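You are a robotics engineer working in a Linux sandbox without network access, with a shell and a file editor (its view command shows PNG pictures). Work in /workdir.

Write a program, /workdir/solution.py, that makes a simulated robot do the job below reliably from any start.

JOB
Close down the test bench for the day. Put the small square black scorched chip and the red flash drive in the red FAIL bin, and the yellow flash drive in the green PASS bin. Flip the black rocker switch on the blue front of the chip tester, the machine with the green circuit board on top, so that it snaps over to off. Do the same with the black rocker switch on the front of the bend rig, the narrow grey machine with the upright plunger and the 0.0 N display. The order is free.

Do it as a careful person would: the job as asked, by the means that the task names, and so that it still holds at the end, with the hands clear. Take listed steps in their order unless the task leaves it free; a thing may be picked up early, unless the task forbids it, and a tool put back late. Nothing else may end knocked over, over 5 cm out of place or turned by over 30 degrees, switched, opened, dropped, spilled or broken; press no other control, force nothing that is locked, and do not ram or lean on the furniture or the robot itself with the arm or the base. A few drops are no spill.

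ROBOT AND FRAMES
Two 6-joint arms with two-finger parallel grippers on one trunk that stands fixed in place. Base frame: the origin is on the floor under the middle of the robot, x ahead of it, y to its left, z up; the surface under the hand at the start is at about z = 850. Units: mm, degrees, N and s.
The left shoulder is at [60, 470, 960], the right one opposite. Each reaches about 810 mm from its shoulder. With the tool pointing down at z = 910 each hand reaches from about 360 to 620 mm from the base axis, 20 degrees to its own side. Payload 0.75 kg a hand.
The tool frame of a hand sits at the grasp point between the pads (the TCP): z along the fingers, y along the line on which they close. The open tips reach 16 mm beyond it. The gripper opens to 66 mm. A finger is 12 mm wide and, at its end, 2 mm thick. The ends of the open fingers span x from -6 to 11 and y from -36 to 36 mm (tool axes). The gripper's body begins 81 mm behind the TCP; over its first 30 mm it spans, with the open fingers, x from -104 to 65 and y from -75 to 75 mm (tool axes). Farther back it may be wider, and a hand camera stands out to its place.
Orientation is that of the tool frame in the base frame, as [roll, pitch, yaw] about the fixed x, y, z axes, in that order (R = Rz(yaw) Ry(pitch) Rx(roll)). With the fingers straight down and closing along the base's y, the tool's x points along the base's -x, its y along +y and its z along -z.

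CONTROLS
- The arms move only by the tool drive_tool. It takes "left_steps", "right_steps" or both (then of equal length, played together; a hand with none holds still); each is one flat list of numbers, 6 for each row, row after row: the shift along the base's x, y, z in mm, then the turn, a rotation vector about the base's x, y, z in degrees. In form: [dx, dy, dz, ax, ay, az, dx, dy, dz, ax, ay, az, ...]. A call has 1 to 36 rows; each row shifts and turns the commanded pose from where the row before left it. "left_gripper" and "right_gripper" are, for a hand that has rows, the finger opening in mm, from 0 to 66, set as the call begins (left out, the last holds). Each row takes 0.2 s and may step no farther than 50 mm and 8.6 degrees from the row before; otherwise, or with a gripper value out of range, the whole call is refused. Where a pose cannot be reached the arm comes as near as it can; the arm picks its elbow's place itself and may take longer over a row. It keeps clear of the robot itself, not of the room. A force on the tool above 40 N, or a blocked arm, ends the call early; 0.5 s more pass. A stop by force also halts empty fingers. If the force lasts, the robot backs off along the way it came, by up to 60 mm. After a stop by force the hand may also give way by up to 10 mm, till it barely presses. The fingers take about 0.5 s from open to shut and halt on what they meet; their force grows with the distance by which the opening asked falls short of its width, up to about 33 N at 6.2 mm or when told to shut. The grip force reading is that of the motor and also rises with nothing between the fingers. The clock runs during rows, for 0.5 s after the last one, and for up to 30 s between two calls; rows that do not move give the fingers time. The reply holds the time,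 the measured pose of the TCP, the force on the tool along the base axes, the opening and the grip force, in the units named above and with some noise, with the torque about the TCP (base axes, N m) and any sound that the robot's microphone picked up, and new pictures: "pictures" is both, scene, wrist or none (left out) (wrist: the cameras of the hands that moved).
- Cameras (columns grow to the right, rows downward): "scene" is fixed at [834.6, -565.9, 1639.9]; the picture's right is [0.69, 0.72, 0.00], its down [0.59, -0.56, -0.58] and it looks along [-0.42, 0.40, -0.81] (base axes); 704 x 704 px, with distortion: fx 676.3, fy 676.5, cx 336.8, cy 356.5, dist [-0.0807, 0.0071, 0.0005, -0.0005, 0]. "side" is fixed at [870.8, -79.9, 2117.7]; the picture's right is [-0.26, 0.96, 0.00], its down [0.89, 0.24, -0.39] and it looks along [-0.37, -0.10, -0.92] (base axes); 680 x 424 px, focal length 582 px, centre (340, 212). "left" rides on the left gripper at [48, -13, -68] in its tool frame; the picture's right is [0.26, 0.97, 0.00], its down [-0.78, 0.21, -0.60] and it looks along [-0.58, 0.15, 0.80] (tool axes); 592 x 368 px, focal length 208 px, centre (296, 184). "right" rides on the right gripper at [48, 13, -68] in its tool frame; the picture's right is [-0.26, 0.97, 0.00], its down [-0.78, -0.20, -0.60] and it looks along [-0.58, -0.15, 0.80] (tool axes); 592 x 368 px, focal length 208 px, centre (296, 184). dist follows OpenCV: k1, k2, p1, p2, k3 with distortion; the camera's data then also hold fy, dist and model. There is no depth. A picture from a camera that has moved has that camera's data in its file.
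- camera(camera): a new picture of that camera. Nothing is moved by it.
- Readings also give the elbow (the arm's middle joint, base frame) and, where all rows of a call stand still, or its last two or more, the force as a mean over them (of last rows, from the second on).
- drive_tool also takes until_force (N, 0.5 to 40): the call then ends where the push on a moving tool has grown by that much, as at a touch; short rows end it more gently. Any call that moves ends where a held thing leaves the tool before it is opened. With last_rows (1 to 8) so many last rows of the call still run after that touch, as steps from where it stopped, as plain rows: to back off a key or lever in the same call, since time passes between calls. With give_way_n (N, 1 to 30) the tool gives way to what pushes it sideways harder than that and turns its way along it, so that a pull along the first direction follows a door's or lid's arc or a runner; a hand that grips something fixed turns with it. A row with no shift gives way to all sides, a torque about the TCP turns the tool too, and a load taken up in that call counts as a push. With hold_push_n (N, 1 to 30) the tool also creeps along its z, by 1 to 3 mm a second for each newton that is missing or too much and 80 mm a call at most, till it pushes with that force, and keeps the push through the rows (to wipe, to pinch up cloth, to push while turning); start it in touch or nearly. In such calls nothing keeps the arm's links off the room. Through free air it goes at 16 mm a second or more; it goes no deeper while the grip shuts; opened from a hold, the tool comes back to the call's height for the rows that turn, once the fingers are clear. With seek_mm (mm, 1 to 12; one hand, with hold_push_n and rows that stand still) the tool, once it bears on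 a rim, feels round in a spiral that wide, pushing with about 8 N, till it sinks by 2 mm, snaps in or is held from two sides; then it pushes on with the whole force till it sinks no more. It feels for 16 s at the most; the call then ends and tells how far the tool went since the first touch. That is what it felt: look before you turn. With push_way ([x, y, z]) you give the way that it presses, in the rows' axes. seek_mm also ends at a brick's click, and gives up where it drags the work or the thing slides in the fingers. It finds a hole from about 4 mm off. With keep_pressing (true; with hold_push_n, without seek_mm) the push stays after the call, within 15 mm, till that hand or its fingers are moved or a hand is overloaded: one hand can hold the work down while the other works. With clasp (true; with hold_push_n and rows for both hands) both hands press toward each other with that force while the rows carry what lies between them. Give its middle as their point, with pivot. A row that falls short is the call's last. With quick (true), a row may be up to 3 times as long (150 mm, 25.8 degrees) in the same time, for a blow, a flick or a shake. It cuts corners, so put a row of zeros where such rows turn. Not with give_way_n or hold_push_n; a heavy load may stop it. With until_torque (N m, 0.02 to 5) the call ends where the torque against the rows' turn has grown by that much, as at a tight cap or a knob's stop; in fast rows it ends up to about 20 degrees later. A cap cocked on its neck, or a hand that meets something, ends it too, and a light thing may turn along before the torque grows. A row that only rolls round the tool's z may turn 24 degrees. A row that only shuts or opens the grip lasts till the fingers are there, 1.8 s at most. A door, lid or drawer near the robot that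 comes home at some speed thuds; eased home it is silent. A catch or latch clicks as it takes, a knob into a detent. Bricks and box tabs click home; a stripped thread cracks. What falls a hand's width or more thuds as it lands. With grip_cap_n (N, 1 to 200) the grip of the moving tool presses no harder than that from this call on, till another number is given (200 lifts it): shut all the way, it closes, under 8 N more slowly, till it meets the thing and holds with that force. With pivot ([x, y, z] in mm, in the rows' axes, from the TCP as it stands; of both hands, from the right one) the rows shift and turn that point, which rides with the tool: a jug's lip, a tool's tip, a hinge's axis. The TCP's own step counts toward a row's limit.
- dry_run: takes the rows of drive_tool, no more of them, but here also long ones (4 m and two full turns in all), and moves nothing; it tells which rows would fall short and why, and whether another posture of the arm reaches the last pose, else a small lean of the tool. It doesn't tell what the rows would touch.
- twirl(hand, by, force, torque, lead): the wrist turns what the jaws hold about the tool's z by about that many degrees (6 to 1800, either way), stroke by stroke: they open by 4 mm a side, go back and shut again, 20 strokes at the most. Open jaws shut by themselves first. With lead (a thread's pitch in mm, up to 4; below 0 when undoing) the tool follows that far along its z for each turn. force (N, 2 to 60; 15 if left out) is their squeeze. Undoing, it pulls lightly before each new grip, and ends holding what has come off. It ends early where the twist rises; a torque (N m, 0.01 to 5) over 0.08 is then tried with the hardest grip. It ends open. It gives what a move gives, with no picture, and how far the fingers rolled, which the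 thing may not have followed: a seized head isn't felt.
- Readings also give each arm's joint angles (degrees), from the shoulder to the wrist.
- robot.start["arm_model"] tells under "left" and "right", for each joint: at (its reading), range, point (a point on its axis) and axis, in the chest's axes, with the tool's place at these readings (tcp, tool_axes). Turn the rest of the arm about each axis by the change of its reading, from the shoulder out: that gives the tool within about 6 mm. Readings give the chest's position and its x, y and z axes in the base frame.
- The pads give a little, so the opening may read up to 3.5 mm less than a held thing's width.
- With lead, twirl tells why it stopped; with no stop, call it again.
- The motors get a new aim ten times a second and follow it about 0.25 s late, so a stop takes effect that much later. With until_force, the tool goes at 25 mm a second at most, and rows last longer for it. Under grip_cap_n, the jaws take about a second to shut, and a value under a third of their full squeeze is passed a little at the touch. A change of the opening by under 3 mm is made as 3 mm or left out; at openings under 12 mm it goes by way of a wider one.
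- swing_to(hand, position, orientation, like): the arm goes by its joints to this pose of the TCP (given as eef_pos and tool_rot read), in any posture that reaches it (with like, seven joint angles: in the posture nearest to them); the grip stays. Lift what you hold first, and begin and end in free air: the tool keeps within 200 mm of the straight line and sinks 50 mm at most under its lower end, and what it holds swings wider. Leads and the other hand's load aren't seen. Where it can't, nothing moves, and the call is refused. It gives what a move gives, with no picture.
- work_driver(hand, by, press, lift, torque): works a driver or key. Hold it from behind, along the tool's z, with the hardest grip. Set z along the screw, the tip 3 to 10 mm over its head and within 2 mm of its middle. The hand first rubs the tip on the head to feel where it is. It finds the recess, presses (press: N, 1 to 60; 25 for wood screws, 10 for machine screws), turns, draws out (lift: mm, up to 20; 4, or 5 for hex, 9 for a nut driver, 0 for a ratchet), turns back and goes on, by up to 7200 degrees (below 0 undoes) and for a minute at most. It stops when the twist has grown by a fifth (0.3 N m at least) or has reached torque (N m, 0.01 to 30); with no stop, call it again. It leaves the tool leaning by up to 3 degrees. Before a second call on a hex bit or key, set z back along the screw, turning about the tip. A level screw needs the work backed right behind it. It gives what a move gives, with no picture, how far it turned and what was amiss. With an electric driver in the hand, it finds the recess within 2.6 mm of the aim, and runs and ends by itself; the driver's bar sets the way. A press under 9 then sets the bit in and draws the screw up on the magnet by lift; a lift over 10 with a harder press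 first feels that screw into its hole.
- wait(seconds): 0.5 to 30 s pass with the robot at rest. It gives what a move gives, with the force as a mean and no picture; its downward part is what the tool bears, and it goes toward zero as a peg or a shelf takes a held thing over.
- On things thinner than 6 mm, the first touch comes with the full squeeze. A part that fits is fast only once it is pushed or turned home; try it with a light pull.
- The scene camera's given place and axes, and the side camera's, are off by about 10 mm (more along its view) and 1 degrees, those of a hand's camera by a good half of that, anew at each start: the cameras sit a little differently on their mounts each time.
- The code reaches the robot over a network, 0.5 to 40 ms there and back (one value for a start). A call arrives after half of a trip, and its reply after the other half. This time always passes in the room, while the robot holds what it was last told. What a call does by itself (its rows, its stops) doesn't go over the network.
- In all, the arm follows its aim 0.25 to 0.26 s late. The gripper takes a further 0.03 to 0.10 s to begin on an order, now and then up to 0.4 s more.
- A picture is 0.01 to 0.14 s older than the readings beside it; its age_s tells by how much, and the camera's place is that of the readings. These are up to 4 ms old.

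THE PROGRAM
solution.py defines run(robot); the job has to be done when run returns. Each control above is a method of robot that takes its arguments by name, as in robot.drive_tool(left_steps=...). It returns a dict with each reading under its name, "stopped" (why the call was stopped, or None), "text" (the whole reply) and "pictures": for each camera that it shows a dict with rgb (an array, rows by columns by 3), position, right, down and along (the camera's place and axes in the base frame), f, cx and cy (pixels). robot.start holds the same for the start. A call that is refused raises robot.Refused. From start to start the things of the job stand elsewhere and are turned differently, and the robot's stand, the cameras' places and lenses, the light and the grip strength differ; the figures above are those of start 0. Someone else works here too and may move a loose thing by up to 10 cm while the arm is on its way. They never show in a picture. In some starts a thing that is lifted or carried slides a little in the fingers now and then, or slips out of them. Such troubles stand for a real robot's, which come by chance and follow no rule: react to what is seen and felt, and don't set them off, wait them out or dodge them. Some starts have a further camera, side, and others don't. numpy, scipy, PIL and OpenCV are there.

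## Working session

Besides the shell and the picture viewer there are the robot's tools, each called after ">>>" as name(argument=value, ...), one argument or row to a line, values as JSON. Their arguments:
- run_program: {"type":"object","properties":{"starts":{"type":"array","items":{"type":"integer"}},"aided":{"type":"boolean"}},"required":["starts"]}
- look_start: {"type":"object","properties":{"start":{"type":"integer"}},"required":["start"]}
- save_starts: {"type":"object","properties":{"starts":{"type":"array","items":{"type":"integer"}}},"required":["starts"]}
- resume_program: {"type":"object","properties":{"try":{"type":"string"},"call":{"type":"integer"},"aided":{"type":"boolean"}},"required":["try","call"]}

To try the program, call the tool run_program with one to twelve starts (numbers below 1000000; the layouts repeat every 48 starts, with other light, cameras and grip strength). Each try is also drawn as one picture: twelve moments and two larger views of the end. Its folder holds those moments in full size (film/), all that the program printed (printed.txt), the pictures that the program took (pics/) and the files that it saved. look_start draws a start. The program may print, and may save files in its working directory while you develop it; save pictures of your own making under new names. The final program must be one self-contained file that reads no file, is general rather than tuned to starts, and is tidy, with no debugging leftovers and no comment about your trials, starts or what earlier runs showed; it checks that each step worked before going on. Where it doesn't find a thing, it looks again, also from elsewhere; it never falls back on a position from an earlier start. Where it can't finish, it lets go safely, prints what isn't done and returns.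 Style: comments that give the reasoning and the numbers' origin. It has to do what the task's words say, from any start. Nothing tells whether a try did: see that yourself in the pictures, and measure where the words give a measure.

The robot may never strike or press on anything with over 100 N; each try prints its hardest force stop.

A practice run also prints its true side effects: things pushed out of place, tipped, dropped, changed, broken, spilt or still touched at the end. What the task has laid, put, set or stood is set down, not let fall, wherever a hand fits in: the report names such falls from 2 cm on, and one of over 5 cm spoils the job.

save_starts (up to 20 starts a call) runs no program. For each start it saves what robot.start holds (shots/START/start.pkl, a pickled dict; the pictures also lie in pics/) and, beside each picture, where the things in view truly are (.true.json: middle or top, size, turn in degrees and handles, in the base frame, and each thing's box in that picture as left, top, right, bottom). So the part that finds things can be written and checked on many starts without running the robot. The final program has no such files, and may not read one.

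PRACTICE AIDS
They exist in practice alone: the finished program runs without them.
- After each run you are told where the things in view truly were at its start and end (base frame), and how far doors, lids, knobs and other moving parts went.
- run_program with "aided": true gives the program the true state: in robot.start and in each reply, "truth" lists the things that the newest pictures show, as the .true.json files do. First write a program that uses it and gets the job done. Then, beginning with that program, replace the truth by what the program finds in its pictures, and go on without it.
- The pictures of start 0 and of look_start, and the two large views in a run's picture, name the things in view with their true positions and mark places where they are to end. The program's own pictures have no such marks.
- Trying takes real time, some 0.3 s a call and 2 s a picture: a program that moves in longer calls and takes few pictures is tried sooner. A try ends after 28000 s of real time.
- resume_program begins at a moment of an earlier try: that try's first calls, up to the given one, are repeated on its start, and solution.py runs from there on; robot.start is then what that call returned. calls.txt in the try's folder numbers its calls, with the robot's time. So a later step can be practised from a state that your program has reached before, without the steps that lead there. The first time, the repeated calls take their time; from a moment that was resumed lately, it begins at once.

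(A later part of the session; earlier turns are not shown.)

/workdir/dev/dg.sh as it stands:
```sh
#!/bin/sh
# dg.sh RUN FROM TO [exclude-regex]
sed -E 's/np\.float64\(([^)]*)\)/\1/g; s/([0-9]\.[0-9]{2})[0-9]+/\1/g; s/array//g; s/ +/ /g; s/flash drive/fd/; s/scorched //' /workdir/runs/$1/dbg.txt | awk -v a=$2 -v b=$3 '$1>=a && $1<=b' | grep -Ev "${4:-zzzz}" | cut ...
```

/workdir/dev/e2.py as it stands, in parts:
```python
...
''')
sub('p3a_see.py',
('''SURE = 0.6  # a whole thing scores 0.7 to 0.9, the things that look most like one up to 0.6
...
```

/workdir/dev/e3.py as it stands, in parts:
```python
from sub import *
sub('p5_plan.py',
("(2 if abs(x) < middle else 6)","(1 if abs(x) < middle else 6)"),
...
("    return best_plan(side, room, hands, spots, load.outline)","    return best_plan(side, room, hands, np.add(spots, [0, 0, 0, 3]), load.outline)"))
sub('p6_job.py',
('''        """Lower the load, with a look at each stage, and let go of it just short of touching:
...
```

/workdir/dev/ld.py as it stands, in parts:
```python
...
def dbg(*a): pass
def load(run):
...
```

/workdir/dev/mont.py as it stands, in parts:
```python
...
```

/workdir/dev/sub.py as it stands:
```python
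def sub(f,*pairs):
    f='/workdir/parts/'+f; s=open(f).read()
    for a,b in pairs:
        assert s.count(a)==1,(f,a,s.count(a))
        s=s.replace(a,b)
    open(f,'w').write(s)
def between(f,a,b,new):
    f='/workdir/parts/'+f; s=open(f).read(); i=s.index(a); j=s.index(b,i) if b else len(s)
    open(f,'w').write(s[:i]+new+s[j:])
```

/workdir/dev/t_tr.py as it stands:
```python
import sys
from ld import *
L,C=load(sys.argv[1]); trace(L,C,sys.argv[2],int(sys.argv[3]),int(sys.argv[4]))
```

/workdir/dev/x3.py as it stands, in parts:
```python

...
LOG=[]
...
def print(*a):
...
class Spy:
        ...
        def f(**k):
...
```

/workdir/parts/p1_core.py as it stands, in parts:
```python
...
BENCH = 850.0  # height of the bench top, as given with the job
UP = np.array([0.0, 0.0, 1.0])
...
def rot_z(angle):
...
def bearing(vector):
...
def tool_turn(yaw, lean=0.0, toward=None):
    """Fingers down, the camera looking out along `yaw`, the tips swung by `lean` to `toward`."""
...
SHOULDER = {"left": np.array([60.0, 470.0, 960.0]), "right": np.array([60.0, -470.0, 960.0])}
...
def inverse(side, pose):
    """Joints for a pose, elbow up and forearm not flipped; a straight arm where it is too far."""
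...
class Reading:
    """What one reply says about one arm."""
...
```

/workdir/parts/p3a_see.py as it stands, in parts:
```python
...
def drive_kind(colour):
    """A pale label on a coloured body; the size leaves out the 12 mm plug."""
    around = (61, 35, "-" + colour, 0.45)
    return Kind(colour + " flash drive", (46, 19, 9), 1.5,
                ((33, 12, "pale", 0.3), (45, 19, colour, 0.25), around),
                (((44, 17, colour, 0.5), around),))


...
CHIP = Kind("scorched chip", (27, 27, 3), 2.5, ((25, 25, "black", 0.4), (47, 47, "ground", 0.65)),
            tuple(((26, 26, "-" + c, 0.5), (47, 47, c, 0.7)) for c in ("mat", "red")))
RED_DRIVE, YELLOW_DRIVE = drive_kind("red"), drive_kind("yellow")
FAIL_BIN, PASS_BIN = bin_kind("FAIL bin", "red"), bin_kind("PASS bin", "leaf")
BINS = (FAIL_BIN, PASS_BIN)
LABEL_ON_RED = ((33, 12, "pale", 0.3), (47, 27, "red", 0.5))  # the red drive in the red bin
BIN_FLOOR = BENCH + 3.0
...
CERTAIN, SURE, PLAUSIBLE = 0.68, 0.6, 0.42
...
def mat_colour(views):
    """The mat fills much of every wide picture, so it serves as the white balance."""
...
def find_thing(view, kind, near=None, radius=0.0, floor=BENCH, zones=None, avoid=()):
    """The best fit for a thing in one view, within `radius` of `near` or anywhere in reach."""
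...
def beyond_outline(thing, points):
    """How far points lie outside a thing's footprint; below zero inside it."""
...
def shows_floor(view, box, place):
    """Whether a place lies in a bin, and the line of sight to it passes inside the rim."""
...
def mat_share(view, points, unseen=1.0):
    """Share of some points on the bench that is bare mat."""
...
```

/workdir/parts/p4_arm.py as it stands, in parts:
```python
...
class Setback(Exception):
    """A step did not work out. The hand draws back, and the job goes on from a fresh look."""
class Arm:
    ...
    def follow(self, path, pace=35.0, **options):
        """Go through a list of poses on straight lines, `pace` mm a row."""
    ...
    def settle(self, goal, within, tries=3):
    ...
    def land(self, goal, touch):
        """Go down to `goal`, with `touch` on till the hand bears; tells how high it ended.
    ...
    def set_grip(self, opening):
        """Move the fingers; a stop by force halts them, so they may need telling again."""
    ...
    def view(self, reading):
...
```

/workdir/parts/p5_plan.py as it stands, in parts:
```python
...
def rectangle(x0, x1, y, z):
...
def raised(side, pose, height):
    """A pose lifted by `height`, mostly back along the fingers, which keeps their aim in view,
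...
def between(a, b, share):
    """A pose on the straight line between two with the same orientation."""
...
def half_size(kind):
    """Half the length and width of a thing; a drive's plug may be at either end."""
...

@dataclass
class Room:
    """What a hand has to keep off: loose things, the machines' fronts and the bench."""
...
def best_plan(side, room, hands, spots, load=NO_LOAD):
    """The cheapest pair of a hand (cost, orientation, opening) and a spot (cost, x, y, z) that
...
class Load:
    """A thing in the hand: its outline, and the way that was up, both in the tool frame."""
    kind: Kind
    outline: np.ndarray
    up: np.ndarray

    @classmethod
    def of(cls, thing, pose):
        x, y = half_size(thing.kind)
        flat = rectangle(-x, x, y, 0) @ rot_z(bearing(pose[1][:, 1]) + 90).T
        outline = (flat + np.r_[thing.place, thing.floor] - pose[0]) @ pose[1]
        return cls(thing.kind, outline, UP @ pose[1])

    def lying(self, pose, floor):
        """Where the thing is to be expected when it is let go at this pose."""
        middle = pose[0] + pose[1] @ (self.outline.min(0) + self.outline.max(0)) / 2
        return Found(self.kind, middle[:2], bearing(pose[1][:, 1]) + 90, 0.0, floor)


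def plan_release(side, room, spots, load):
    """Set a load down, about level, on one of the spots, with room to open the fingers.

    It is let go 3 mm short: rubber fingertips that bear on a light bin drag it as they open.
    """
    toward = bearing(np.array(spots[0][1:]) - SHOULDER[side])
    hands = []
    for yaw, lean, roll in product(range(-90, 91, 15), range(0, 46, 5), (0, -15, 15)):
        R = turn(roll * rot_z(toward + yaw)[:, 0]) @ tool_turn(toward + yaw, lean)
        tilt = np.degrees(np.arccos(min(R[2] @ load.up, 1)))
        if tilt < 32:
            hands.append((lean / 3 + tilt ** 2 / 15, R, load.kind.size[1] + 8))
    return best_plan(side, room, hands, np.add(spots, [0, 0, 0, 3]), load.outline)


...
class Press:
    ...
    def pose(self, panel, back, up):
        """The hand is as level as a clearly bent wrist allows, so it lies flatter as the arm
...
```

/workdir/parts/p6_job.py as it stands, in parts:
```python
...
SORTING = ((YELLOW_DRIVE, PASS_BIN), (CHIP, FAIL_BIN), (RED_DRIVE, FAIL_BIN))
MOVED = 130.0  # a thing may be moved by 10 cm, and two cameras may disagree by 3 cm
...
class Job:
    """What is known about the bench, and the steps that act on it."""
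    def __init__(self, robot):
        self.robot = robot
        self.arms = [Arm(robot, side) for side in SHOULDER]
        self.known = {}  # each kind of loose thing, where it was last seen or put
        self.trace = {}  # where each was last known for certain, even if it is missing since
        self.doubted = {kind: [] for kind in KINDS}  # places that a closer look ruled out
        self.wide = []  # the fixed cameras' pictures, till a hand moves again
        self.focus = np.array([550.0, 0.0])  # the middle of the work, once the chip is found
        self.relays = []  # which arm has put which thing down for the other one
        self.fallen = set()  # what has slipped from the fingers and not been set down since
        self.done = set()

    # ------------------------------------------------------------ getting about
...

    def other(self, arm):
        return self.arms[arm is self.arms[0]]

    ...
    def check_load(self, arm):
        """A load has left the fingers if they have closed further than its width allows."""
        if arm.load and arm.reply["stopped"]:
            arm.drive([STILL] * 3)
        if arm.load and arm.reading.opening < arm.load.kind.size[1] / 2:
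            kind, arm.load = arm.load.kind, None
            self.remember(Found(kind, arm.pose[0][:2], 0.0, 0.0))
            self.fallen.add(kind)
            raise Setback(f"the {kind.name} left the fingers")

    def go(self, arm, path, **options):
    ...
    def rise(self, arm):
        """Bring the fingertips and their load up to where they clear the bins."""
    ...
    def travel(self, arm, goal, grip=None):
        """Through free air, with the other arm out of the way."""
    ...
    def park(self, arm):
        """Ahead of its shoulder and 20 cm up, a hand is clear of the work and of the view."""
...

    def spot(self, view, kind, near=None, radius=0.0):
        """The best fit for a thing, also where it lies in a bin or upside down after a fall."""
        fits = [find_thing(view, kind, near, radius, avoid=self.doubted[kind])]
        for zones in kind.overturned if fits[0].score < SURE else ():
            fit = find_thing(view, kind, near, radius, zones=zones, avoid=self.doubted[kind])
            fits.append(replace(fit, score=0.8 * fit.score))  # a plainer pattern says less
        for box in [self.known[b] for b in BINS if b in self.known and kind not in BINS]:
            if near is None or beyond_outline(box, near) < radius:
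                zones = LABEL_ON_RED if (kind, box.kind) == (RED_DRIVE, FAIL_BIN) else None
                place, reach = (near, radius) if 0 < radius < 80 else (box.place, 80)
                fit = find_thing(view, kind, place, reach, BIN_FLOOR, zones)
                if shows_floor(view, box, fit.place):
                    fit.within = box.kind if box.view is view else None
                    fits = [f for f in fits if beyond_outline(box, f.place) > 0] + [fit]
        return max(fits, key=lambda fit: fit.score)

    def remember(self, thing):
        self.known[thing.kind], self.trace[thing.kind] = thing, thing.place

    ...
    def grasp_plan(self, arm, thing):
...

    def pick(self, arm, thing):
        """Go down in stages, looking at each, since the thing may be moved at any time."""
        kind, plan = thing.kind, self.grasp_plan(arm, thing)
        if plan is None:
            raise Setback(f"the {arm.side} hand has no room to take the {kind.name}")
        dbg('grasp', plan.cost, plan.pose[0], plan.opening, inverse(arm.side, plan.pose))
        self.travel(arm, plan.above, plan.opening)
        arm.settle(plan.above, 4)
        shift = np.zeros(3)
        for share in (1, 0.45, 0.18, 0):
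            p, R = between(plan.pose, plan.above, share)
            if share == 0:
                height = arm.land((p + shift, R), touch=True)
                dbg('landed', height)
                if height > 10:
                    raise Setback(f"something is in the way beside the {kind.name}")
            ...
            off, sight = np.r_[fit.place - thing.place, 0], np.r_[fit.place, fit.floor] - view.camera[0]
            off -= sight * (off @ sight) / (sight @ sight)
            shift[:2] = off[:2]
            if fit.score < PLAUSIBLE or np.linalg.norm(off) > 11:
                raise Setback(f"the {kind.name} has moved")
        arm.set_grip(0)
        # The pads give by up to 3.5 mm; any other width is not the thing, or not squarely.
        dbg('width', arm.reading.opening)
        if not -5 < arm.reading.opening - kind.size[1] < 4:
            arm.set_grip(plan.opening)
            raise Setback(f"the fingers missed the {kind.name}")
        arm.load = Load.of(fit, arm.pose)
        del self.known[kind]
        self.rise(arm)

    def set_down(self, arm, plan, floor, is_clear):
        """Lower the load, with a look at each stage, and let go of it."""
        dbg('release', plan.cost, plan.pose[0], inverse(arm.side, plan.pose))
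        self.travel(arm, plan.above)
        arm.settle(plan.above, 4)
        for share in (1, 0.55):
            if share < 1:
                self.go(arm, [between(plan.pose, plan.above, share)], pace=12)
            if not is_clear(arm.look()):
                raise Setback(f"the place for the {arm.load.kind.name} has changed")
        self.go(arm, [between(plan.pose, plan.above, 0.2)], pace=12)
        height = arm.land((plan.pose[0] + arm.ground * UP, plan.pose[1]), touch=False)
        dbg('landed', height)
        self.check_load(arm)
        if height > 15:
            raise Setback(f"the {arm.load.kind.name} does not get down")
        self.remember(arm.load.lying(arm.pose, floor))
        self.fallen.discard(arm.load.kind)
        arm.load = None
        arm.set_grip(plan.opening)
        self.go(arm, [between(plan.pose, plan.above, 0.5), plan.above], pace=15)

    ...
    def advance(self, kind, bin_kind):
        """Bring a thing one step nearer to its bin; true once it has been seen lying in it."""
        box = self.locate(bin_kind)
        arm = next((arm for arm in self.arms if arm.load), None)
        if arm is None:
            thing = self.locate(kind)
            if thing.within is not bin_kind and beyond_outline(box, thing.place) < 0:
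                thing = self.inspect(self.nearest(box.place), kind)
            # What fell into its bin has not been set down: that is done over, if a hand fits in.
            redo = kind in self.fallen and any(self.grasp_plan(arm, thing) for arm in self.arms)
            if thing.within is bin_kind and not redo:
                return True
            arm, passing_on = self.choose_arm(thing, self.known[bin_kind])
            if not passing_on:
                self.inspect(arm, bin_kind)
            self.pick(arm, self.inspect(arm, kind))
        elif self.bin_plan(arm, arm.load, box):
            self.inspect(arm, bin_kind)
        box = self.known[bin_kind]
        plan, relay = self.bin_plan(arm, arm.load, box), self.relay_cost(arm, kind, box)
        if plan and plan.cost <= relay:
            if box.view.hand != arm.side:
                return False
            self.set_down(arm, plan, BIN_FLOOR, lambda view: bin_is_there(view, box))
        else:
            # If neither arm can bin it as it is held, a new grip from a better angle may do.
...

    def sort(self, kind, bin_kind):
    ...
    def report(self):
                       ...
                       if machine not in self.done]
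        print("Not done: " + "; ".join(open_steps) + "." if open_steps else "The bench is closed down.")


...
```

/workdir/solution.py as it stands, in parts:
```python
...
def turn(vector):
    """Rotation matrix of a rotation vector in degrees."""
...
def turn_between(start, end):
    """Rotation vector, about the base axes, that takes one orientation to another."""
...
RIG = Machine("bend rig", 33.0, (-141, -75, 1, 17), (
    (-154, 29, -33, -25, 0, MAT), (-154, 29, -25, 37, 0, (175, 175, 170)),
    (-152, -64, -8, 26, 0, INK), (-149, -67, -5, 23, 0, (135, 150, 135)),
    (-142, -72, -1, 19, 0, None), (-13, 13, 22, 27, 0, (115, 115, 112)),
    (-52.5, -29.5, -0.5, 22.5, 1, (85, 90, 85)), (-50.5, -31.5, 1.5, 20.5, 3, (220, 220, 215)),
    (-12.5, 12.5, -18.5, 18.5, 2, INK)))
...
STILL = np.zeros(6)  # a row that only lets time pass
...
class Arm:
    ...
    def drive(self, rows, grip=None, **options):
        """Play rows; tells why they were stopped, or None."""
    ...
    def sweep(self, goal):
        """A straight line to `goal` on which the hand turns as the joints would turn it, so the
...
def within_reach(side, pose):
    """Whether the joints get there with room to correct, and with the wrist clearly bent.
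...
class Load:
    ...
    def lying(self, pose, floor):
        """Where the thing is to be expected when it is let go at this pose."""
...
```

View /workdir/v/a.png

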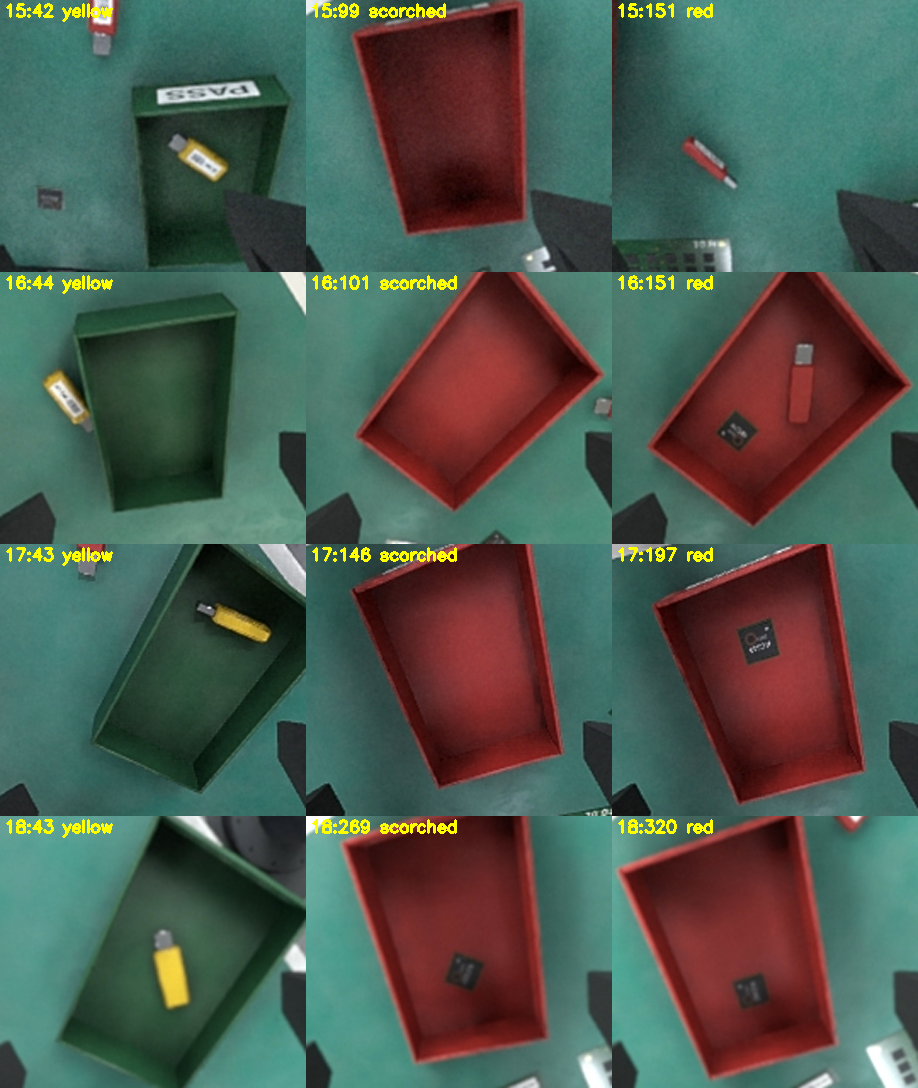

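```bash
cd /workdir/dev && cp -r ../parts /tmp/parts_018 && cat > /tmp/e.py <<'E'
from sub import *
sub('p3a_see.py',
("""                (((44, 17, colour, 0.5), around),))""","""                tuple(((44, width, colour, 0.4), around) for width in (17, 8)))"""),
("""    \"\"\"A pale label on a coloured body; the size leaves out the 12 mm plug.\"\"\"""",
"""    \"\"\"A pale label on a coloured body with plain back and sides; the size leaves out the plug.\"\"\""""))
between('p6_job.py','    def spot(self','    def remember','''    def match(self, view, kind, near, radius, floor=BENCH, zones=None):
        """The best fit for a thing on one level. After a mishap it may lie any way up."""
        avoid = self.doubted[kind] if floor == BENCH else ()
        fits = [find_thing(view, kind, near, radius, floor, zones, avoid)]
        for zones in kind.overturned if kind in self.upset and fits[0].score < SURE else ():
            fit = find_thing(view, kind, near, radius, floor, zones, avoid)
            fits.append(replace(fit, score=0.9 * fit.score))  # a plainer pattern says less
        return max(fits, key=lambda fit: fit.score)

    def spot(self, view, kind, near=None, radius=0.0):
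        """The best fit for a thing, on the bench or in a bin."""
        fits = [self.match(view, kind, near, radius)]
        for box in self.bins() if kind not in BINS else ():
            if near is None or beyond_outline(box, near) < radius:
                zones = LABEL_ON_RED if (kind, box.kind) == (RED_DRIVE, FAIL_BIN) else None
                place, reach = (near, radius) if 0 < radius < 80 else (box.place, 80)
                fit = self.match(view, kind, place, reach, BIN_FLOOR, zones)
                if shows_floor(view, box, fit.place):
                    fit.within = box.kind if box.view is view else None
                    fits = [f for f in fits if beyond_outline(box, f.place) > 0] + [fit]
        return max(fits, key=lambda fit: fit.score)

''')
sub('p6_job.py',
("    def other(self, arm):","""    def bins(self):
        return [self.known[kind] for kind in BINS if kind in self.known]

    def other(self, arm):"""),
("        self.done = set()\n","        self.upset = set()  # what may no longer lie face up\n        self.done = set()\n"),
("            self.fallen.add(kind)\n","            self.fallen.add(kind)\n            self.upset.add(kind)\n"),
("arm.reading.opening < arm.load.kind.size[1] / 2","arm.reading.opening < arm.load.width / 2"),
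("""        if not -5 < arm.reading.opening - kind.size[1] < 4:
            arm.set_grip(plan.opening)
""","""        widths = kind.size[1:2] if kind is CHIP else kind.size[1:]  # a drive may lie on its side
        if not any(-5 < arm.reading.opening - width < 4 for width in widths):
            arm.set_grip(plan.opening)
            self.upset.add(kind)
"""),
("arm.load = Load.of(fit, arm.pose)","arm.load = replace(Load.of(fit, arm.pose), width=arm.reading.opening)"),
("""        if plan is None:
            raise Setback(f"the {arm.side} hand has no room to take the {kind.name}")
""","""        if plan is None:
            if self.grasp_plan(self.other(arm), thing) is None:
                self.draw_clear(arm, thing)
            raise Setback(f"the {arm.side} hand had no room to take the {kind.name}")
"""),
("    def pick(self, arm, thing):",'''    def draw_clear(self, arm, thing):
        """Slide a thing that no pinch gets at to where one does, with the fingertips on top."""
        room = self.room(arm, thing.kind)
        for shift in ways_out(room, thing):
            moved = replace(thing, place=thing.place + shift, view=None)
            plan = self.grasp_plan(arm, moved) and plan_slide(arm.side, room, thing, shift)
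            if plan:
                dbg('slide', shift, plan.cost, plan.pose[0], inverse(arm.side, plan.pose))
                self.travel(arm, plan.above, 0)
                arm.settle(plan.above, 3)
                for share in (0.45, 0.18):
                    self.go(arm, [between(plan.pose, plan.above, share)], pace=12)
                dbg('landed', arm.land(plan.pose, touch=True))
                p, R = arm.pose
                arm.follow([(p + np.r_[shift, 0], R)], pace=4, hold_push_n=3, push_way=[0, 0, -1])
                dbg('slid', arm.pose[0] - p, arm.reply[arm.side + '_wrist_force'])
                self.go(arm, [raised(arm.side, arm.pose, 45)], pace=12)
                self.upset.add(thing.kind)
                self.remember(replace(moved, within=None))
                return

    def pick(self, arm, thing):'''),
("""            # What fell into its bin has not been set down: that is done over, if a hand fits in.
            redo = kind in self.fallen and any(self.grasp_plan(arm, thing) for arm in self.arms)
            if thing.within is bin_kind and not redo:
""","""            # What fell into its bin has not been set down, so that is done over.
            if thing.within is bin_kind and kind not in self.fallen:
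"""))
sub('p5_plan.py',
("    up: np.ndarray\n","    up: np.ndarray\n    width: float\n"),
("return cls(thing.kind, outline, UP @ pose[1])","return cls(thing.kind, outline, UP @ pose[1], thing.kind.size[1])"),
("R, load.kind.size[1] + 8))","R, load.width + 9))"),
("@dataclass\nclass Load:",'''def ways_out(room, thing):
    """Shifts that give a thing more room, the best first: in a bin to its middle, and on the
    bench over bare mat, away from the other things and rather toward the robot."""
    for other in room.things:
        if other.kind in BINS and beyond_outline(other, thing.place) < 0:
            return [other.place + x * rot_z(other.yaw)[:2, 0] - thing.place for x in (0, 25, -25)]
    outline = rectangle(*half_size(thing.kind)[[0, 0, 1]] * [-1, 1, 1], 0) @ rot_z(thing.yaw).T
    choices = []
    for way, length in product(range(0, 360, 30), (35, 60)):
        shift = length * rot_z(way)[:2, 0]
        path = [outline + np.r_[thing.place + share * shift, BENCH] for share in (0, 0.3, 0.6, 1)]
        gaps = [min([beyond_outline(other, points).min() for other in room.things], default=40)
                for points in path]
        if min(gaps[1:]) >= min(gaps[0], 3) and mat_share(thing.view, path[-1]) > 0.7:
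            choices.append((max(40 - gaps[-1], 0) + shift[0] / 6 + length / 5, *shift))
    return [np.array(choice[1:]) for choice in sorted(choices)[:4]]


def plan_slide(side, room, thing, shift):
    """Stand the shut fingertips on a thing, with room for them before and after the shift.

    The hand leans the way it is going, off the wall that the thing lies at. The pose is 1 cm
    high, as a drive may stand on its side; the rest is felt.
    """
    way, shoulder = bearing(shift), bearing(thing.place - SHOULDER[side][:2])
    hands = [(lean + abs(off) / 10, tool_turn(shoulder + yaw, -lean, way + off), 0) for
             yaw, lean, off in product(range(-90, 91, 15), (0, 8, 16, 24), (0, -45, 45))]
    spots = [(2 * ahead, *(thing.place + ahead * rot_z(way)[:2, 0]),
              thing.floor + thing.kind.size[2] + 10 * (thing.kind is not CHIP)) for ahead in (0, 6)]
    after = [replace(other, place=other.place - shift) for other in room.things]
    return best_plan(side, Room(room.things + after, room.panels), hands, spots)


@dataclass
class Load:'''))
E
PYTHONPATH=. python3 /tmp/e.py; cat > t_x.py <<'E'
from ld import *
class Rb: pass
def job(run,upto):
    L,C=load(run); r=Rb(); r.start=L[0][2]; J=Job(r)
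    for a in J.arms:
        a.joint_error,a.mount=C[a.side]
        vs=[a.view(Reading.of(a.side,o)) for n,k,o in L[1:upto] if a.side in (o.get('pictures') or {})][:8]
        if vs: a.mat=mat_colour(vs)
    return L,J
for s,ids,k,b,near in ((15,(151,153,160),RED_DRIVE,FAIL_BIN,(464,-337)),(16,(44,46),YELLOW_DRIVE,PASS_BIN,(463,-80)),(17,(43,45),YELLOW_DRIVE,PASS_BIN,(267,-17)),(18,(43,45),YELLOW_DRIVE,PASS_BIN,(319,-109)),(18,(269,),CHIP,FAIL_BIN,(350,-540)),(15,(42,),YELLOW_DRIVE,PASS_BIN,(522,-123))):
    L,J=job(f'018_start{s}',max(ids)); a=J.arms[1]; J.upset.add(k)
    for i in ids:
        v=a.view(Reading.of('right',L[i][2])); J.known[b]=J.spot(v,b,np.array(near),200)
        t=time.time(); f=J.spot(v,k,np.array(near),MOVED); g=J.grasp_plan(a,f); room=J.room(a,k)
        w=[(sh.round(),(lambda p:p and round(p.cost))(J.grasp_plan(a,replace(f,place=f.place+sh,view=None))),(lambda p:p and round(p.cost))(plan_slide('right',room,f,sh))) for sh in ways_out(room,f)[:2]]
        print(s,i,f.place,round(f.yaw),round(f.score,2),f.within and f.within.name,g and round(g.cost),w,round(time.time()-t,1))
E
python3 t_x.py
```

```text
15 151 [ 464.35 -349.85] 53 0.82 None 3 [(array([-35.,   0.]), 3, 0), (array([-30.,  17.]), 3, 0)] 0.7
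15 153 [ 461.95 -348.35] 54 0.84 None 3 [(array([-35.,   0.]), 3, 0), (array([-30.,  17.]), 3, 0)] 0.7
15 160 [ 464.05 -349.55] 53 0.83 None 3 [(array([-35.,   0.]), 3, 0), (array([-30.,  17.]), 3, 0)] 0.7
16 44 [454.05 -82.65] 67 0.81 None None [(array([ -0., -60.]), 22, 36), (array([ 30., -52.]), 2, 28)] 0.6
16 46 [454.95 -82.65] 69 0.82 None None [(array([ -0., -60.]), 18, 39), (array([ 30., -52.]), 3, 29)] 0.6
17 43 [270.15  -8.15] 113 0.75 PASS bin None [(array([45.,  4.]), 4, 8), (array([70., 10.]), 38, 8)] 0.9
17 45 [270.75  -8.75] 112 0.78 PASS bin None [(array([45.,  4.]), 4, 6), (array([69., 10.]), 38, 6)] 0.8
18 43 [ 313.15 -100.15] 54 0.66 PASS bin 68 [(array([-6., -8.]), 69, 0), (array([19., -2.]), 69, 0)] 1.0
18 45 [313.15 -99.15] 57 0.72 PASS bin 65 [(array([-6., -8.]), 68, 0), (array([19., -2.]), 68, 0)] 0.9
18 269 [ 353.25 -564.25] 41 0.79 FAIL bin 74 [(array([-24.,   9.]), 49, 0), (array([-48.,  16.]), 76, 0)] 0.3
15 42 [ 531.75 -123.05] 71 0.7 PASS bin 57 [(array([15.,  2.]), 65, 35), (array([38., 11.]), 75, 35)] 0.5
```

```bash
cd /workdir/dev && sh dg.sh 018_start18 266 305 'see (yel|PASS|FAIL|red)'; sh dg.sh 018_start15 39 75 'see (chip|PASS|FAIL|red)'
```

```text
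266 !!! None thud
267 >>> Setback: the chip left the fingers.
269 see chip [ 353.8 -564.2] 41 0.8 FAIL bin
269 choice right 75.62 (28.39, 1000.0)
271 see chip [ 353.5 -565. ] 41 0.85 FAIL bin
273 see chip [ 353.8 -564.8] 40 0.86 FAIL bin
273 grasp 75.51 [ 355.7 -563.2 869.6] 39.0 [-20.3 1.7 127.5 5.8 48.5 -64. ]
276 close 1 [-0.8 1.8] 1 0.94 [-1.1 -0.1 -1.2]
278 close 0.45 [-0.5 1.5] -1 0.91 [-0.6 -1.2 0.9]
280 close 0.18 [-1.3 1.7] 0 0.84 [-1.2 -0.5 0.5]
283 landed -1.38
284 close 0 [-1. 2.5] 1 0.72 [ 0.1 1. -1.4]
285 width 25.7
287 release 30.65 [ 360.7 -562.4 876.8] [-17. -4.8 135.1 -0.3 34.6 -89. ]
294 landed 0.16
298 see chip [ 364.8 -570.2] 73 0.73 FAIL bin
298 choice right 17.82 (14.09, 1000.0)
300 see chip [ 364. -570.] 72 0.82 FAIL bin
302 see chip [ 363.2 -568.8] 73 0.73 FAIL bin
302 grasp 18.52 [ 243.2 -352. 866. ] 43.0 [ 32.8 -12.3 144.1 0. 48.2 23.8]
305 close 1 [-0.8 -0.2] -1 0.92 [-1.5 -0. -3. ]
40 >>> Setback: the yellow fd left the fingers.
42 see yellow fd [ 532. -122.8] 71 0.7 None
42 choice right 57.80 (34.54, 1000.0)
44 see yellow fd [ 532. -122.2] 72 0.73 PASS bin
46 see yellow fd [ 531.9 -122.5] 72 0.74 PASS bin
46 grasp 57.51 [ 532.6 -120.2 870.1] 43.0 [ 34.4 48.4 50.8 6.4 73. -39. ]
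51 close 1 [-1.4 0.4] 0 0.87 [ 0. -0.9 -3.1]
53 close 0.45 [-1.9 0.2] -1 0.87 [-0.2 -3.3 5. ]
55 close 0.18 [-2.1 0.1] -1 0.87 [ 1.3 0.5 17.1]
61 landed -1.26
62 close 0 [-1.8 1. ] -1 0.82 [ 0.3 2.1 -1.3]
63 width 17.9
65 release 37.40 [ 537.1 -124.6 873.1] [36.8 47. 52.8 -2.9 70.6 16.9]
72 landed -2.28
```

```bash
cd /workdir/dev; cat > /tmp/e.py <<'E'
from sub import *
sub('p6_job.py',
("""            # What fell into its bin has not been set down, so that is done over.
            if thing.within is bin_kind and kind not in self.fallen:
""","""            if thing.within is bin_kind:
"""),
("""        self.travel(arm, plan.above)
        arm.settle(plan.above, 4)
        for share in (1, 0.55):
            if share < 1:
                self.go(arm, [between(plan.pose, plan.above, share)], pace=12)
""","""        self.travel(arm, plan.above)
        for share in (1, 0.5):
            if share < 1:
                self.go(arm, [between(plan.pose, plan.above, share)], pace=18)
"""),
("""        print("Not done: \"""","""        open_steps += [f"the {kind.name} fell into its bin instead of being set down"
                       for kind in self.fallen & self.done]
        print("Not done: \""""))
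E
PYTHONPATH=. python3 /tmp/e.py; cat > t_x.py <<'E'
from ld import *
import re
out=[]
for d in sorted(glob.glob('/workdir/runs/01[138]_*')):
    run=d.split('/')[-1]; L,C=pickle.load(open(d+'/log.pkl','rb'))
    for l in open(d+'/dbg.txt'):
        if ' release ' in l:
            i=int(l.split()[0]); j=i+1
            while 'pictures' not in L[j][1]: j+=1
            h='left' if 'left_steps' in L[j][1] else 'right'
            ids=[k for k in range(i+1,j) if h+'_steps' in L[k][1]]
            k=max(ids,key=lambda k:np.linalg.norm(np.reshape(L[k][1][h+'_steps'],(-1,6)).sum(0)[:2]))
            if k+1<j: out.append(np.reshape(L[k+1][1][h+'_steps'],(-1,6)).sum(0))
out=np.array(out); print(len(out)); print(np.sort(np.hypot(out[:,0],out[:,1])).round()); print(np.sort(out[:,2]).round()); print(np.sort(np.linalg.norm(out[:,3:],axis=1)).round())
E
python3 t_x.py; cat > x7.py <<'E'
# deliberate drops, to exercise the recovery
_sd=Job.set_down; _did=set()
def _s(self,arm,plan,floor,is_clear):
    k=arm.load.kind; rng=np.random.default_rng(int(abs(plan.pose[0][0])*10))
    if k not in _did and floor==BIN_FLOOR:
        _did.add(k); own=self.known[dict(SORTING)[k]]; wrong=[b for b in self.bins() if b is not own][0]
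        self.park(self.other(arm)); self.wide=[]; self.rise(arm)
        p,R=arm.pose; g=plan.above; mode='wall'
        for share in np.linspace(0,1,60):
            goal=(p+share*(g[0]-p),turn(share*turn_between(R,g[1]))@R)
            if beyond_outline(own,arm.load.outline@goal[1].T+goal[0]).min()<7: break
        w=(np.r_[wrong.place+rot_z(wrong.yaw)[:2,:2]@[42*rng.choice([-1,1]),16*rng.choice([-1,1])],g[0][2]],tool_turn(bearing(wrong.place-SHOULDER[arm.side][:2]),10))
        if rng.random()<.4 and within_reach(arm.side,w): goal=w; mode='wrong'
        self.go(arm,[goal]); arm.settle(goal,3); arm.follow([(goal[0]-(35 if mode=='wrong' else 25)*UP,goal[1])],pace=8)
        print('DROP',k.name,mode)
        arm.drive([STILL]*2,grip=36); arm.drive([STILL]*4,grip=0); self.check_load(arm)
    _sd(self,arm,plan,floor,is_clear)
Job.set_down=_s
Job.switch_off=lambda s,m:s.done.add(m)
Job.check_bins=lambda s:None
E
cd ..; cat parts/p*.py dev/x3.py dev/x7.py > solution.py
```

```text
42
[ 0.  1.  1.  1.  2.  2.  2.  2.  2.  2.  3.  3.  3.  3.  3.  4.  4.  4.  4.  4.  5.  5.  5.  5.  5.  5.  5.  5.  6.  6.  6.  7.  7.  7.  8.  8.  8.  9.  9. 10. 13. 52.]
[-27. -24. -24. -23. -22. -21. -20. -20. -19. -19. -18. -17. -17. -17. -17. -16. -16. -16. -16. -16. -15. -13. -13. -13. -12. -11. -11. -11. -10.  -9.  -9.  -9.  -9.  -8.  -7.  -6.  -6.  -5.  -5.
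  -3.  -0.   0.]
[ 0.  1.  1.  1.  1.  1.  1.  1.  1.  2.  2.  2.  2.  2.  2.  2.  2.  2.  2.  2.  3.  3.  3.  3.  3.  4.  4.  4.  5.  5.  5.  5.  5.  5.  5.  5.  5.  6.  6.  7.  7. 27.]
```

>>> run_program(
  starts=[16,19,20],
  aided=true,
)

```text
start 16: the program ran to its end; ended at 273 s after 181 calls; force stops 0; side effects: none; picture: runs/019_start16/film.png
truly, at the start (base frame, mm): chip tester power switch middle [761.0, -154.0, 888.0], turned to 7.0 degrees (shut -7.0, open 7.0); bend rig power switch middle [737.0, -386.0, 883.0], turned to 7.0 degrees (shut -7.0, open 7.0); flash drive middle [357.0, -200.0, 855.0], turned -83.0 degrees; fail bin middle [368.0, -339.0, 875.0], turned -122.0 degrees; flash drive middle [613.0, -164.0, 855.0], turned 17.0 degrees; pass bin middle [423.0, -18.0, 875.0], turned 134.0 degrees; scorched chip middle [604.0, -219.0, 852.0], turned -29.0 degrees; flash module middle [554.0, -477.0, 851.0], turned -91.0 degrees; test board middle [589.0, -335.0, 852.0], turned -93.0 degrees; flash module middle [609.0, -478.0, 851.0], turned -102.0 degrees; memory card middle [548.0, -577.0, 852.0], turned -86.0 degrees; test bench drives drawer middle [399.0, -94.0, 667.0], slid to 0.0 (shut 0.0, open 380.0); test board middle [693.0, -351.0, 852.0], turned -100.0 degrees; memory module middle [676.0, -510.0, 852.0], turned -94.0 degrees; bend rig zero button middle [744.0, -345.0, 894.0], slid to -0.0 (shut 0.0, open 2.0); cleanroom wiper middle [539.0, -692.0, 853.0], its own corners [[487.0, -636.0, 851.0], [485.0, -641.0, 851.0], [490.0, -643.0, 852.0], [497.0, -640.0, 854.0]], 30% lying open
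truly, at the end (base frame, mm): chip tester power switch middle [761.0, -154.0, 888.0], turned to 7.0 degrees (shut -7.0, open 7.0); bend rig power switch middle [737.0, -386.0, 883.0], turned to 7.0 degrees (shut -7.0, open 7.0); flash drive middle [372.0, -350.0, 858.0], turned -158.0 degrees; fail bin middle [375.0, -349.0, 875.0], turned -122.0 degrees; flash drive middle [422.0, -13.0, 858.0], turned 68.0 degrees; pass bin middle [423.0, -18.0, 875.0], turned 134.0 degrees; scorched chip middle [410.0, -364.0, 855.0], turned -29.0 degrees; flash module middle [554.0, -477.0, 851.0], turned -91.0 degrees; memory card middle [548.0, -577.0, 852.0], turned -86.0 degrees; flash module middle [609.0, -478.0, 851.0], turned -102.0 degrees; test board middle [589.0, -335.0, 852.0], turned -93.0 degrees; cleanroom wiper middle [539.0, -692.0, 853.0], its own corners [[487.0, -636.0, 851.0], [485.0, -641.0, 851.0], [490.0, -643.0, 852.0], [497.0, -640.0, 854.0]], 30% lying open; memory module middle [676.0, -510.0, 852.0], turned -94.0 degrees; test board middle [693.0, -351.0, 852.0], turned -100.0 degrees; desiccator door middle [744.0, -675.0, 1114.0], turned to 0.0 degrees (shut 0.0, open 105.0); bend rig zero button middle [744.0, -345.0, 894.0], slid to -0.0 (shut 0.0, open 2.0)
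truly, parts that move: chip tester power switch turns from -7 (shut) to 7 (open) degrees: 7 at the start, 7 to 7 on the way, 7 at the end; bend rig power switch turns from -7 (shut) to 7 (open) degrees: 7 at the start, 7 to 7 on the way, 7 at the end; test bench drives drawer slides from 0 (shut) to 380 (open) mm: 0 at the start, 0 to 0 on the way, 0 at the end; bend rig zero button slides from 0 (shut) to 2 (open) mm: -0 at the start, -0 to -0 on the way, -0 at the end; desiccator door turns from 0 (shut) to 105 (open) degrees: 0 at the start, 0 to 0 on the way, 0 at the end; bend rig ram slides from 0 (shut) to 20 (open) mm: -0 at the start, -0 to -0 on the way, -0 at the end; chip tester start button slides from 0 (shut) to 2 (open) mm: -0 at the start, -0 to -0 on the way, -0 at the end; chip tester test dial turns from -30 (shut) to 30 (open) degrees: -30 at the start, -30 to -30 on the way, -30 at the end
DROP yellow flash drive wrong
Setback: the yellow flash drive left the fingers.
DROP scorched chip wall
Setback: the scorched chip left the fingers.
DROP red flash drive wall
Setback: the red flash drive left the fingers.
The bench is closed down.

start 19: the program ran to its end; ended at 281 s after 186 calls; force stops 0; side effects: none; picture: runs/019_start19/film.png
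truly, at the start (base frame, mm): chip tester power switch middle [750.0, -150.0, 888.0], turned to 7.0 degrees (shut -7.0, open 7.0); bend rig power switch middle [776.0, -381.0, 883.0], turned to 7.0 degrees (shut -7.0, open 7.0); flash drive middle [367.0, -232.0, 855.0], turned -84.0 degrees; fail bin middle [353.0, -413.0, 875.0], turned 172.0 degrees; flash drive middle [538.0, -170.0, 855.0], turned 35.0 degrees; pass bin middle [474.0, -20.0, 875.0], turned -156.0 degrees; scorched chip middle [594.0, -254.0, 852.0], turned -108.0 degrees; test board middle [609.0, -364.0, 852.0], turned -81.0 degrees; flash module middle [605.0, -510.0, 851.0], turned -79.0 degrees; flash module middle [659.0, -499.0, 851.0], turned -90.0 degrees; memory card middle [621.0, -609.0, 852.0], turned -74.0 degrees; test board middle [714.0, -358.0, 852.0], turned -88.0 degrees; memory module middle [731.0, -517.0, 852.0], turned -82.0 degrees; bend rig zero button middle [773.0, -340.0, 894.0], slid to -0.0 (shut 0.0, open 2.0); test bench drives drawer middle [383.0, -168.0, 667.0], slid to 0.0 (shut 0.0, open 380.0); plastic tweezers middle [731.0, -200.0, 854.0], turned -76.0 degrees
truly, at the end (base frame, mm): chip tester power switch middle [750.0, -150.0, 888.0], turned to 7.0 degrees (shut -7.0, open 7.0); bend rig power switch middle [776.0, -381.0, 883.0], turned to 7.0 degrees (shut -7.0, open 7.0); flash drive middle [359.0, -395.0, 858.0], turned 153.0 degrees; fail bin middle [353.0, -413.0, 875.0], turned 172.0 degrees; flash drive middle [475.0, -7.0, 858.0], turned 65.0 degrees; pass bin middle [474.0, -20.0, 875.0], turned -156.0 degrees; scorched chip middle [356.0, -425.0, 855.0], turned -86.0 degrees; flash module middle [605.0, -510.0, 851.0], turned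 -79.0 degrees; test board middle [609.0, -364.0, 852.0], turned -81.0 degrees; memory card middle [621.0, -609.0, 852.0], turned -74.0 degrees; flash module middle [659.0, -499.0, 851.0], turned -90.0 degrees; log book middle [637.0, 213.0, 874.0], turned -82.0 degrees; log book middle [637.0, 213.0, 858.0], turned -81.0 degrees; test board middle [714.0, -358.0, 852.0], turned -88.0 degrees
truly, parts that move: chip tester power switch turns from -7 (shut) to 7 (open) degrees: 7 at the start, 7 to 7 on the way, 7 at the end; bend rig power switch turns from -7 (shut) to 7 (open) degrees: 7 at the start, 7 to 7 on the way, 7 at the end; bend rig zero button slides from 0 (shut) to 2 (open) mm: -0 at the start, -0 to -0 on the way, -0 at the end; test bench drives drawer slides from 0 (shut) to 380 (open) mm: 0 at the start, 0 to 0 on the way, 0 at the end; bend rig ram slides from 0 (shut) to 20 (open) mm: -0 at the start, -0 to -0 on the way, -0 at the end; chip tester start button slides from 0 (shut) to 2 (open) mm: -0 at the start, -0 to -0 on the way, -0 at the end; chip tester test dial turns from -30 (shut) to 30 (open) degrees: -30 at the start, -30 to -30 on the way, -30 at the end; chip tester socket lid turns from 0 (shut) to 105 (open) degrees: -0 at the start, -0 to -0 on the way, -0 at the end
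DROP yellow flash drive wall
Setback: the yellow flash drive left the fingers.
DROP scorched chip wall
Setback: the scorched chip left the fingers.
DROP red flash drive wall
Setback: the red flash drive left the fingers.
The bench is closed down.

start 20: the program ran to its end; ended at 367 s after 219 calls; force stops 0; side effects: none; picture: runs/019_start20/film.png
truly, at the start (base frame, mm): chip tester power switch middle [743.0, 486.0, 888.0], turned to 7.0 degrees (shut -7.0, open 7.0); bend rig power switch middle [766.0, 254.0, 883.0], turned to 7.0 degrees (shut -7.0, open 7.0); flash drive middle [407.0, 367.0, 855.0], turned -130.0 degrees; fail bin middle [436.0, 125.0, 875.0], turned 156.0 degrees; flash drive middle [476.0, 406.0, 855.0], turned -158.0 degrees; pass bin middle [403.0, 712.0, 875.0], turned 67.0 degrees; scorched chip middle [541.0, 385.0, 852.0], turned -117.0 degrees; memory card middle [568.0, 24.0, 852.0], turned -74.0 degrees; flash module middle [553.0, 123.0, 851.0], turned -79.0 degrees; test board middle [559.0, 269.0, 852.0], turned -81.0 degrees; flash module middle [608.0, 133.0, 851.0], turned -90.0 degrees; cleanroom wiper middle [632.0, -86.0, 853.0], its own corners [[571.0, -41.0, 851.0], [569.0, -47.0, 851.0], [574.0, -48.0, 852.0], [581.0, -43.0, 854.0]], 30% lying open; plastic tweezers middle [684.0, 432.0, 854.0], turned -76.0 degrees; test board middle [664.0, 274.0, 852.0], turned -88.0 degrees; memory module middle [680.0, 115.0, 852.0], turned -82.0 degrees; chip tester start button middle [741.0, 529.0, 899.0], slid to -0.0 (shut 0.0, open 2.0)
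truly, at the end (base frame, mm): chip tester power switch middle [743.0, 486.0, 888.0], turned to 7.0 degrees (shut -7.0, open 7.0); bend rig power switch middle [766.0, 254.0, 883.0], turned to 7.0 degrees (shut -7.0, open 7.0); flash drive middle [422.0, 113.0, 858.0], turned 119.0 degrees; fail bin middle [436.0, 125.0, 875.0], turned 156.0 degrees; flash drive middle [392.0, 673.0, 858.0], turned 146.0 degrees; pass bin middle [414.0, 704.0, 875.0], turned 67.0 degrees; scorched chip middle [439.0, 138.0, 855.0], turned -121.0 degrees; solid-state drive middle [645.0, -456.0, 855.0], turned 6.0 degrees; test board middle [559.0, 269.0, 852.0], turned -81.0 degrees; solid-state drive middle [635.0, -351.0, 855.0], turned 5.0 degrees; antistatic foam pad middle [674.0, -574.0, 863.0]; plastic tweezers middle [684.0, 432.0, 854.0], turned -76.0 degrees; solid-state drive middle [625.0, -247.0, 855.0], turned 8.0 degrees; test bench drives drawer middle [376.0, 472.0, 667.0], slid to 0.0 (shut 0.0, open 380.0); chip tester start button middle [741.0, 529.0, 899.0], slid to -0.0 (shut 0.0, open 2.0); chip tester test dial middle [726.0, 595.0, 894.0], turned to -30.0 degrees (shut -30.0, open 30.0)
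truly, parts that move: chip tester power switch turns from -7 (shut) to 7 (open) degrees: 7 at the start, 7 to 7 on the way, 7 at the end; bend rig power switch turns from -7 (shut) to 7 (open) degrees: 7 at the start, 7 to 7 on the way, 7 at the end; chip tester start button slides from 0 (shut) to 2 (open) mm: -0 at the start, -0 to -0 on the way, -0 at the end; test bench drives drawer slides from 0 (shut) to 380 (open) mm: 0 at the start, 0 to 0 on the way, 0 at the end; bend rig zero button slides from 0 (shut) to 2 (open) mm: -0 at the start, -0 to -0 on the way, -0 at the end; chip tester test dial turns from -30 (shut) to 30 (open) degrees: -30 at the start, -30 to -30 on the way, -30 at the end; bend rig ram slides from 0 (shut) to 20 (open) mm: -0 at the start, -0 to -0 on the way, -0 at the end; drive copier mode dial turns from -60 (shut) to 60 (open) degrees: -60 at the start, -60 to -60 on the way, -60 at the end
DROP yellow flash drive wall
Setback: the yellow flash drive left the fingers.
DROP scorched chip wrong
Setback: the scorched chip left the fingers.
Setback: the left hand had no room to take the scorched chip.
DROP red flash drive wrong
Setback: the red flash drive left the fingers.
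Setback: the left hand had no room to take the red flash drive.
The bench is closed down.
```

```bash
cd /workdir/dev; sh dg.sh 019_start20 0 300 'see (yel|FAIL)' | grep -A5 -B2 " slide "; i=$(grep " slid " ../runs/019_start20/dbg.txt | head -1 | cut -d' ' -f1); python3 t_tr.py 019_start20 left $((i-3)) $((i+1)) | cut -c1-120; sh dg.sh 019_start16 0 300 | grep -E "see FAIL|>>>|grasp|release|landed" | cut -c1-70 | head -20
```

```text
105 see PASS bin [409.5 708.5] 157 0.71 None
105 see chip [451.8 708.8] 31 0.75 PASS bin
105 slide [-42.2 -0.2] 34.48 [452.9 710.9 872. ] [ 31.5 27.1 88.2 0. 64.7 -29.8]
112 landed -1.39
113 slid [-37.4 -1.8 0.3] [14.9, 7.6, 8.1]
114 >>> Setback: the left hand had no room to take the chip.
114 choice left 56.71 (27.21, 225.60)
119 see PASS bin [409. 709.] 157 0.78 None
--
176 see PASS bin [411. 707.] 157 0.68 None
176 see red fd [380.1 752.5] 53 0.78 PASS bin
176 slide [ 30.9 -45.5] 36.10 [381. 747.6 888.3] [ 35.7 13.4 108.3 14.9 47.5 45.2]
187 landed -6.76
188 slid [ 25.3 -41.7 -0.2] [-11.9, -1.8, 7.3]
189 >>> Setback: the left hand had no room to take the red fd.
189 choice left 33.57 (20.49, 182.10)
192 see chip [439. 133.] 58 0.83 FAIL bin
110 4 [  0.9   0.7 -14.1  -0.    0.3   0.1] [452.9 710.8 872.2] F [2.8, 0.6, 5.6] w 0.0 [ 31.6  27.   87.9   1.6  65.9 -
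111 2 [ 0.   0.  -2.7  0.   0.   0. ] [453.3 711.3 871. ] F [0.0, -0.5, 7.8] w 0.0 [ 31.6  27.2  87.9   1.6  65.7 -30.9]
112 2 [ 0.   0.  -2.7  0.   0.   0. ] [453.7 711.6 870.6] F [7.6, 4.2, 15.1] w 0.0 [ 31.6  27.2  88.    1.6  65.5 -30.9]
113 12 [-42.2  -0.3   0.    0.    0.    0. ] [416.3 709.8 870.9] F [14.9, 7.6, 8.1] w 0.0 [ 34.   21.6  97.2   1.5  61.7
114 5 [-0.2 -0.  45.   0.   0.   0. ] [407.  707.6 896.3] F [-0.7, -0.6, -8.4] w 0.0 [ 34.4  19.5  95.1   1.7  68.6 -28.
4 see FAIL bin [ 384. -301.] 147 0.86 None
4 see FAIL bin [ 356.5 -341.5] 149 0.96 None
4 see FAIL bin [ 384. -301.] 147 0.86 None
4 see FAIL bin [ 356.5 -341.5] 149 0.96 None
4 see FAIL bin [ 384. -301.] 147 0.86 None
4 see FAIL bin [ 356.5 -341.5] 149 0.96 None
4 see FAIL bin [ 384. -301.] 147 0.86 None
4 see FAIL bin [ 356.5 -341.5] 149 0.96 None
24 grasp 42.90 [ 602.6 -160.5 867.8] 43.0 [31.1 48.4 53. -5.2 59.2 15.
35 landed -2.13
43 >>> DROP yellow fd wrong
45 >>> Setback: the yellow fd left the fingers.
51 see FAIL bin [ 365. -335.] 148 0.8 None
51 grasp 71.30 [ 397.4 -349.4 873.6] 43.0 [ 23.2 1. 130.6 -13.1 28.8 8
62 landed -0.76
66 release 22.12 [418. -11.6 882. ] [52. 44.2 56.3 0. 69.5 -0. ]
72 landed 0.27
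79 see FAIL bin [ 371.5 -343.5] 148 0.97 None
81 grasp 12.08 [ 600.5 -212.6 867.5] 51.0 [ 22.4 48. 52.8 10.1 67.7 -4
91 landed -1.85
```

```bash
cd /workdir/dev && cat > x7.py <<'E'
# deliberate drops of the chip, to exercise the recovery
_sd=Job.set_down; MODES=['rim','edge','rim','board']
def _s(self,arm,plan,floor,is_clear):
    k=arm.load.kind; rng=np.random.default_rng(int(abs(plan.pose[0][0])*10))
    if k is CHIP and MODES and floor==BIN_FLOOR:
        mode=MODES.pop(0); own=self.known[FAIL_BIN]
        self.park(self.other(arm)); self.wide=[]; self.rise(arm)
        p,R=arm.pose; g=plan.above
        if mode=='rim':
            for share in np.linspace(0,1,120):
                goal=(p+share*(g[0]-p),turn(share*turn_between(R,g[1]))@R)
                if beyond_outline(own,arm.load.lying(goal,0).place)<5: break
        else:
            rig=arm.panels[RIG]; t=rig.place+rot_z(rig.yaw)@([-160,65,0] if mode=='board' else [-185,92,0])+rng.uniform(-6,6,3)
            R=tool_turn(bearing(t-SHOULDER[arm.side]),np.degrees(np.arccos(-arm.load.up[2])))
            goal=(np.r_[t[:2]-arm.load.lying((np.zeros(3),R),0).place,940],R)
        self.go(arm,arm.sweep(goal)); arm.settle(goal,2)
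        print('DROP',len(LOG),mode)
        arm.drive([STILL]*2,grip=36); arm.drive([STILL]*4,grip=0); self.check_load(arm)
    _sd(self,arm,plan,floor,is_clear)
Job.set_down=_s
_pk=Job.pick; _did=set()
def _p(self,arm,thing):
    if thing.kind not in _did:
        _did.add(thing.kind); self.draw_clear(arm,thing); raise Setback('forced slide')
    _pk(self,arm,thing)
Job.pick=_p
Job.switch_off=lambda s,m:s.done.add(m)
SORTING=SORTING[:2]
E
cd ..; cat parts/p*.py dev/x3.py dev/x7.py > solution.py
```

```text
(no output)
```

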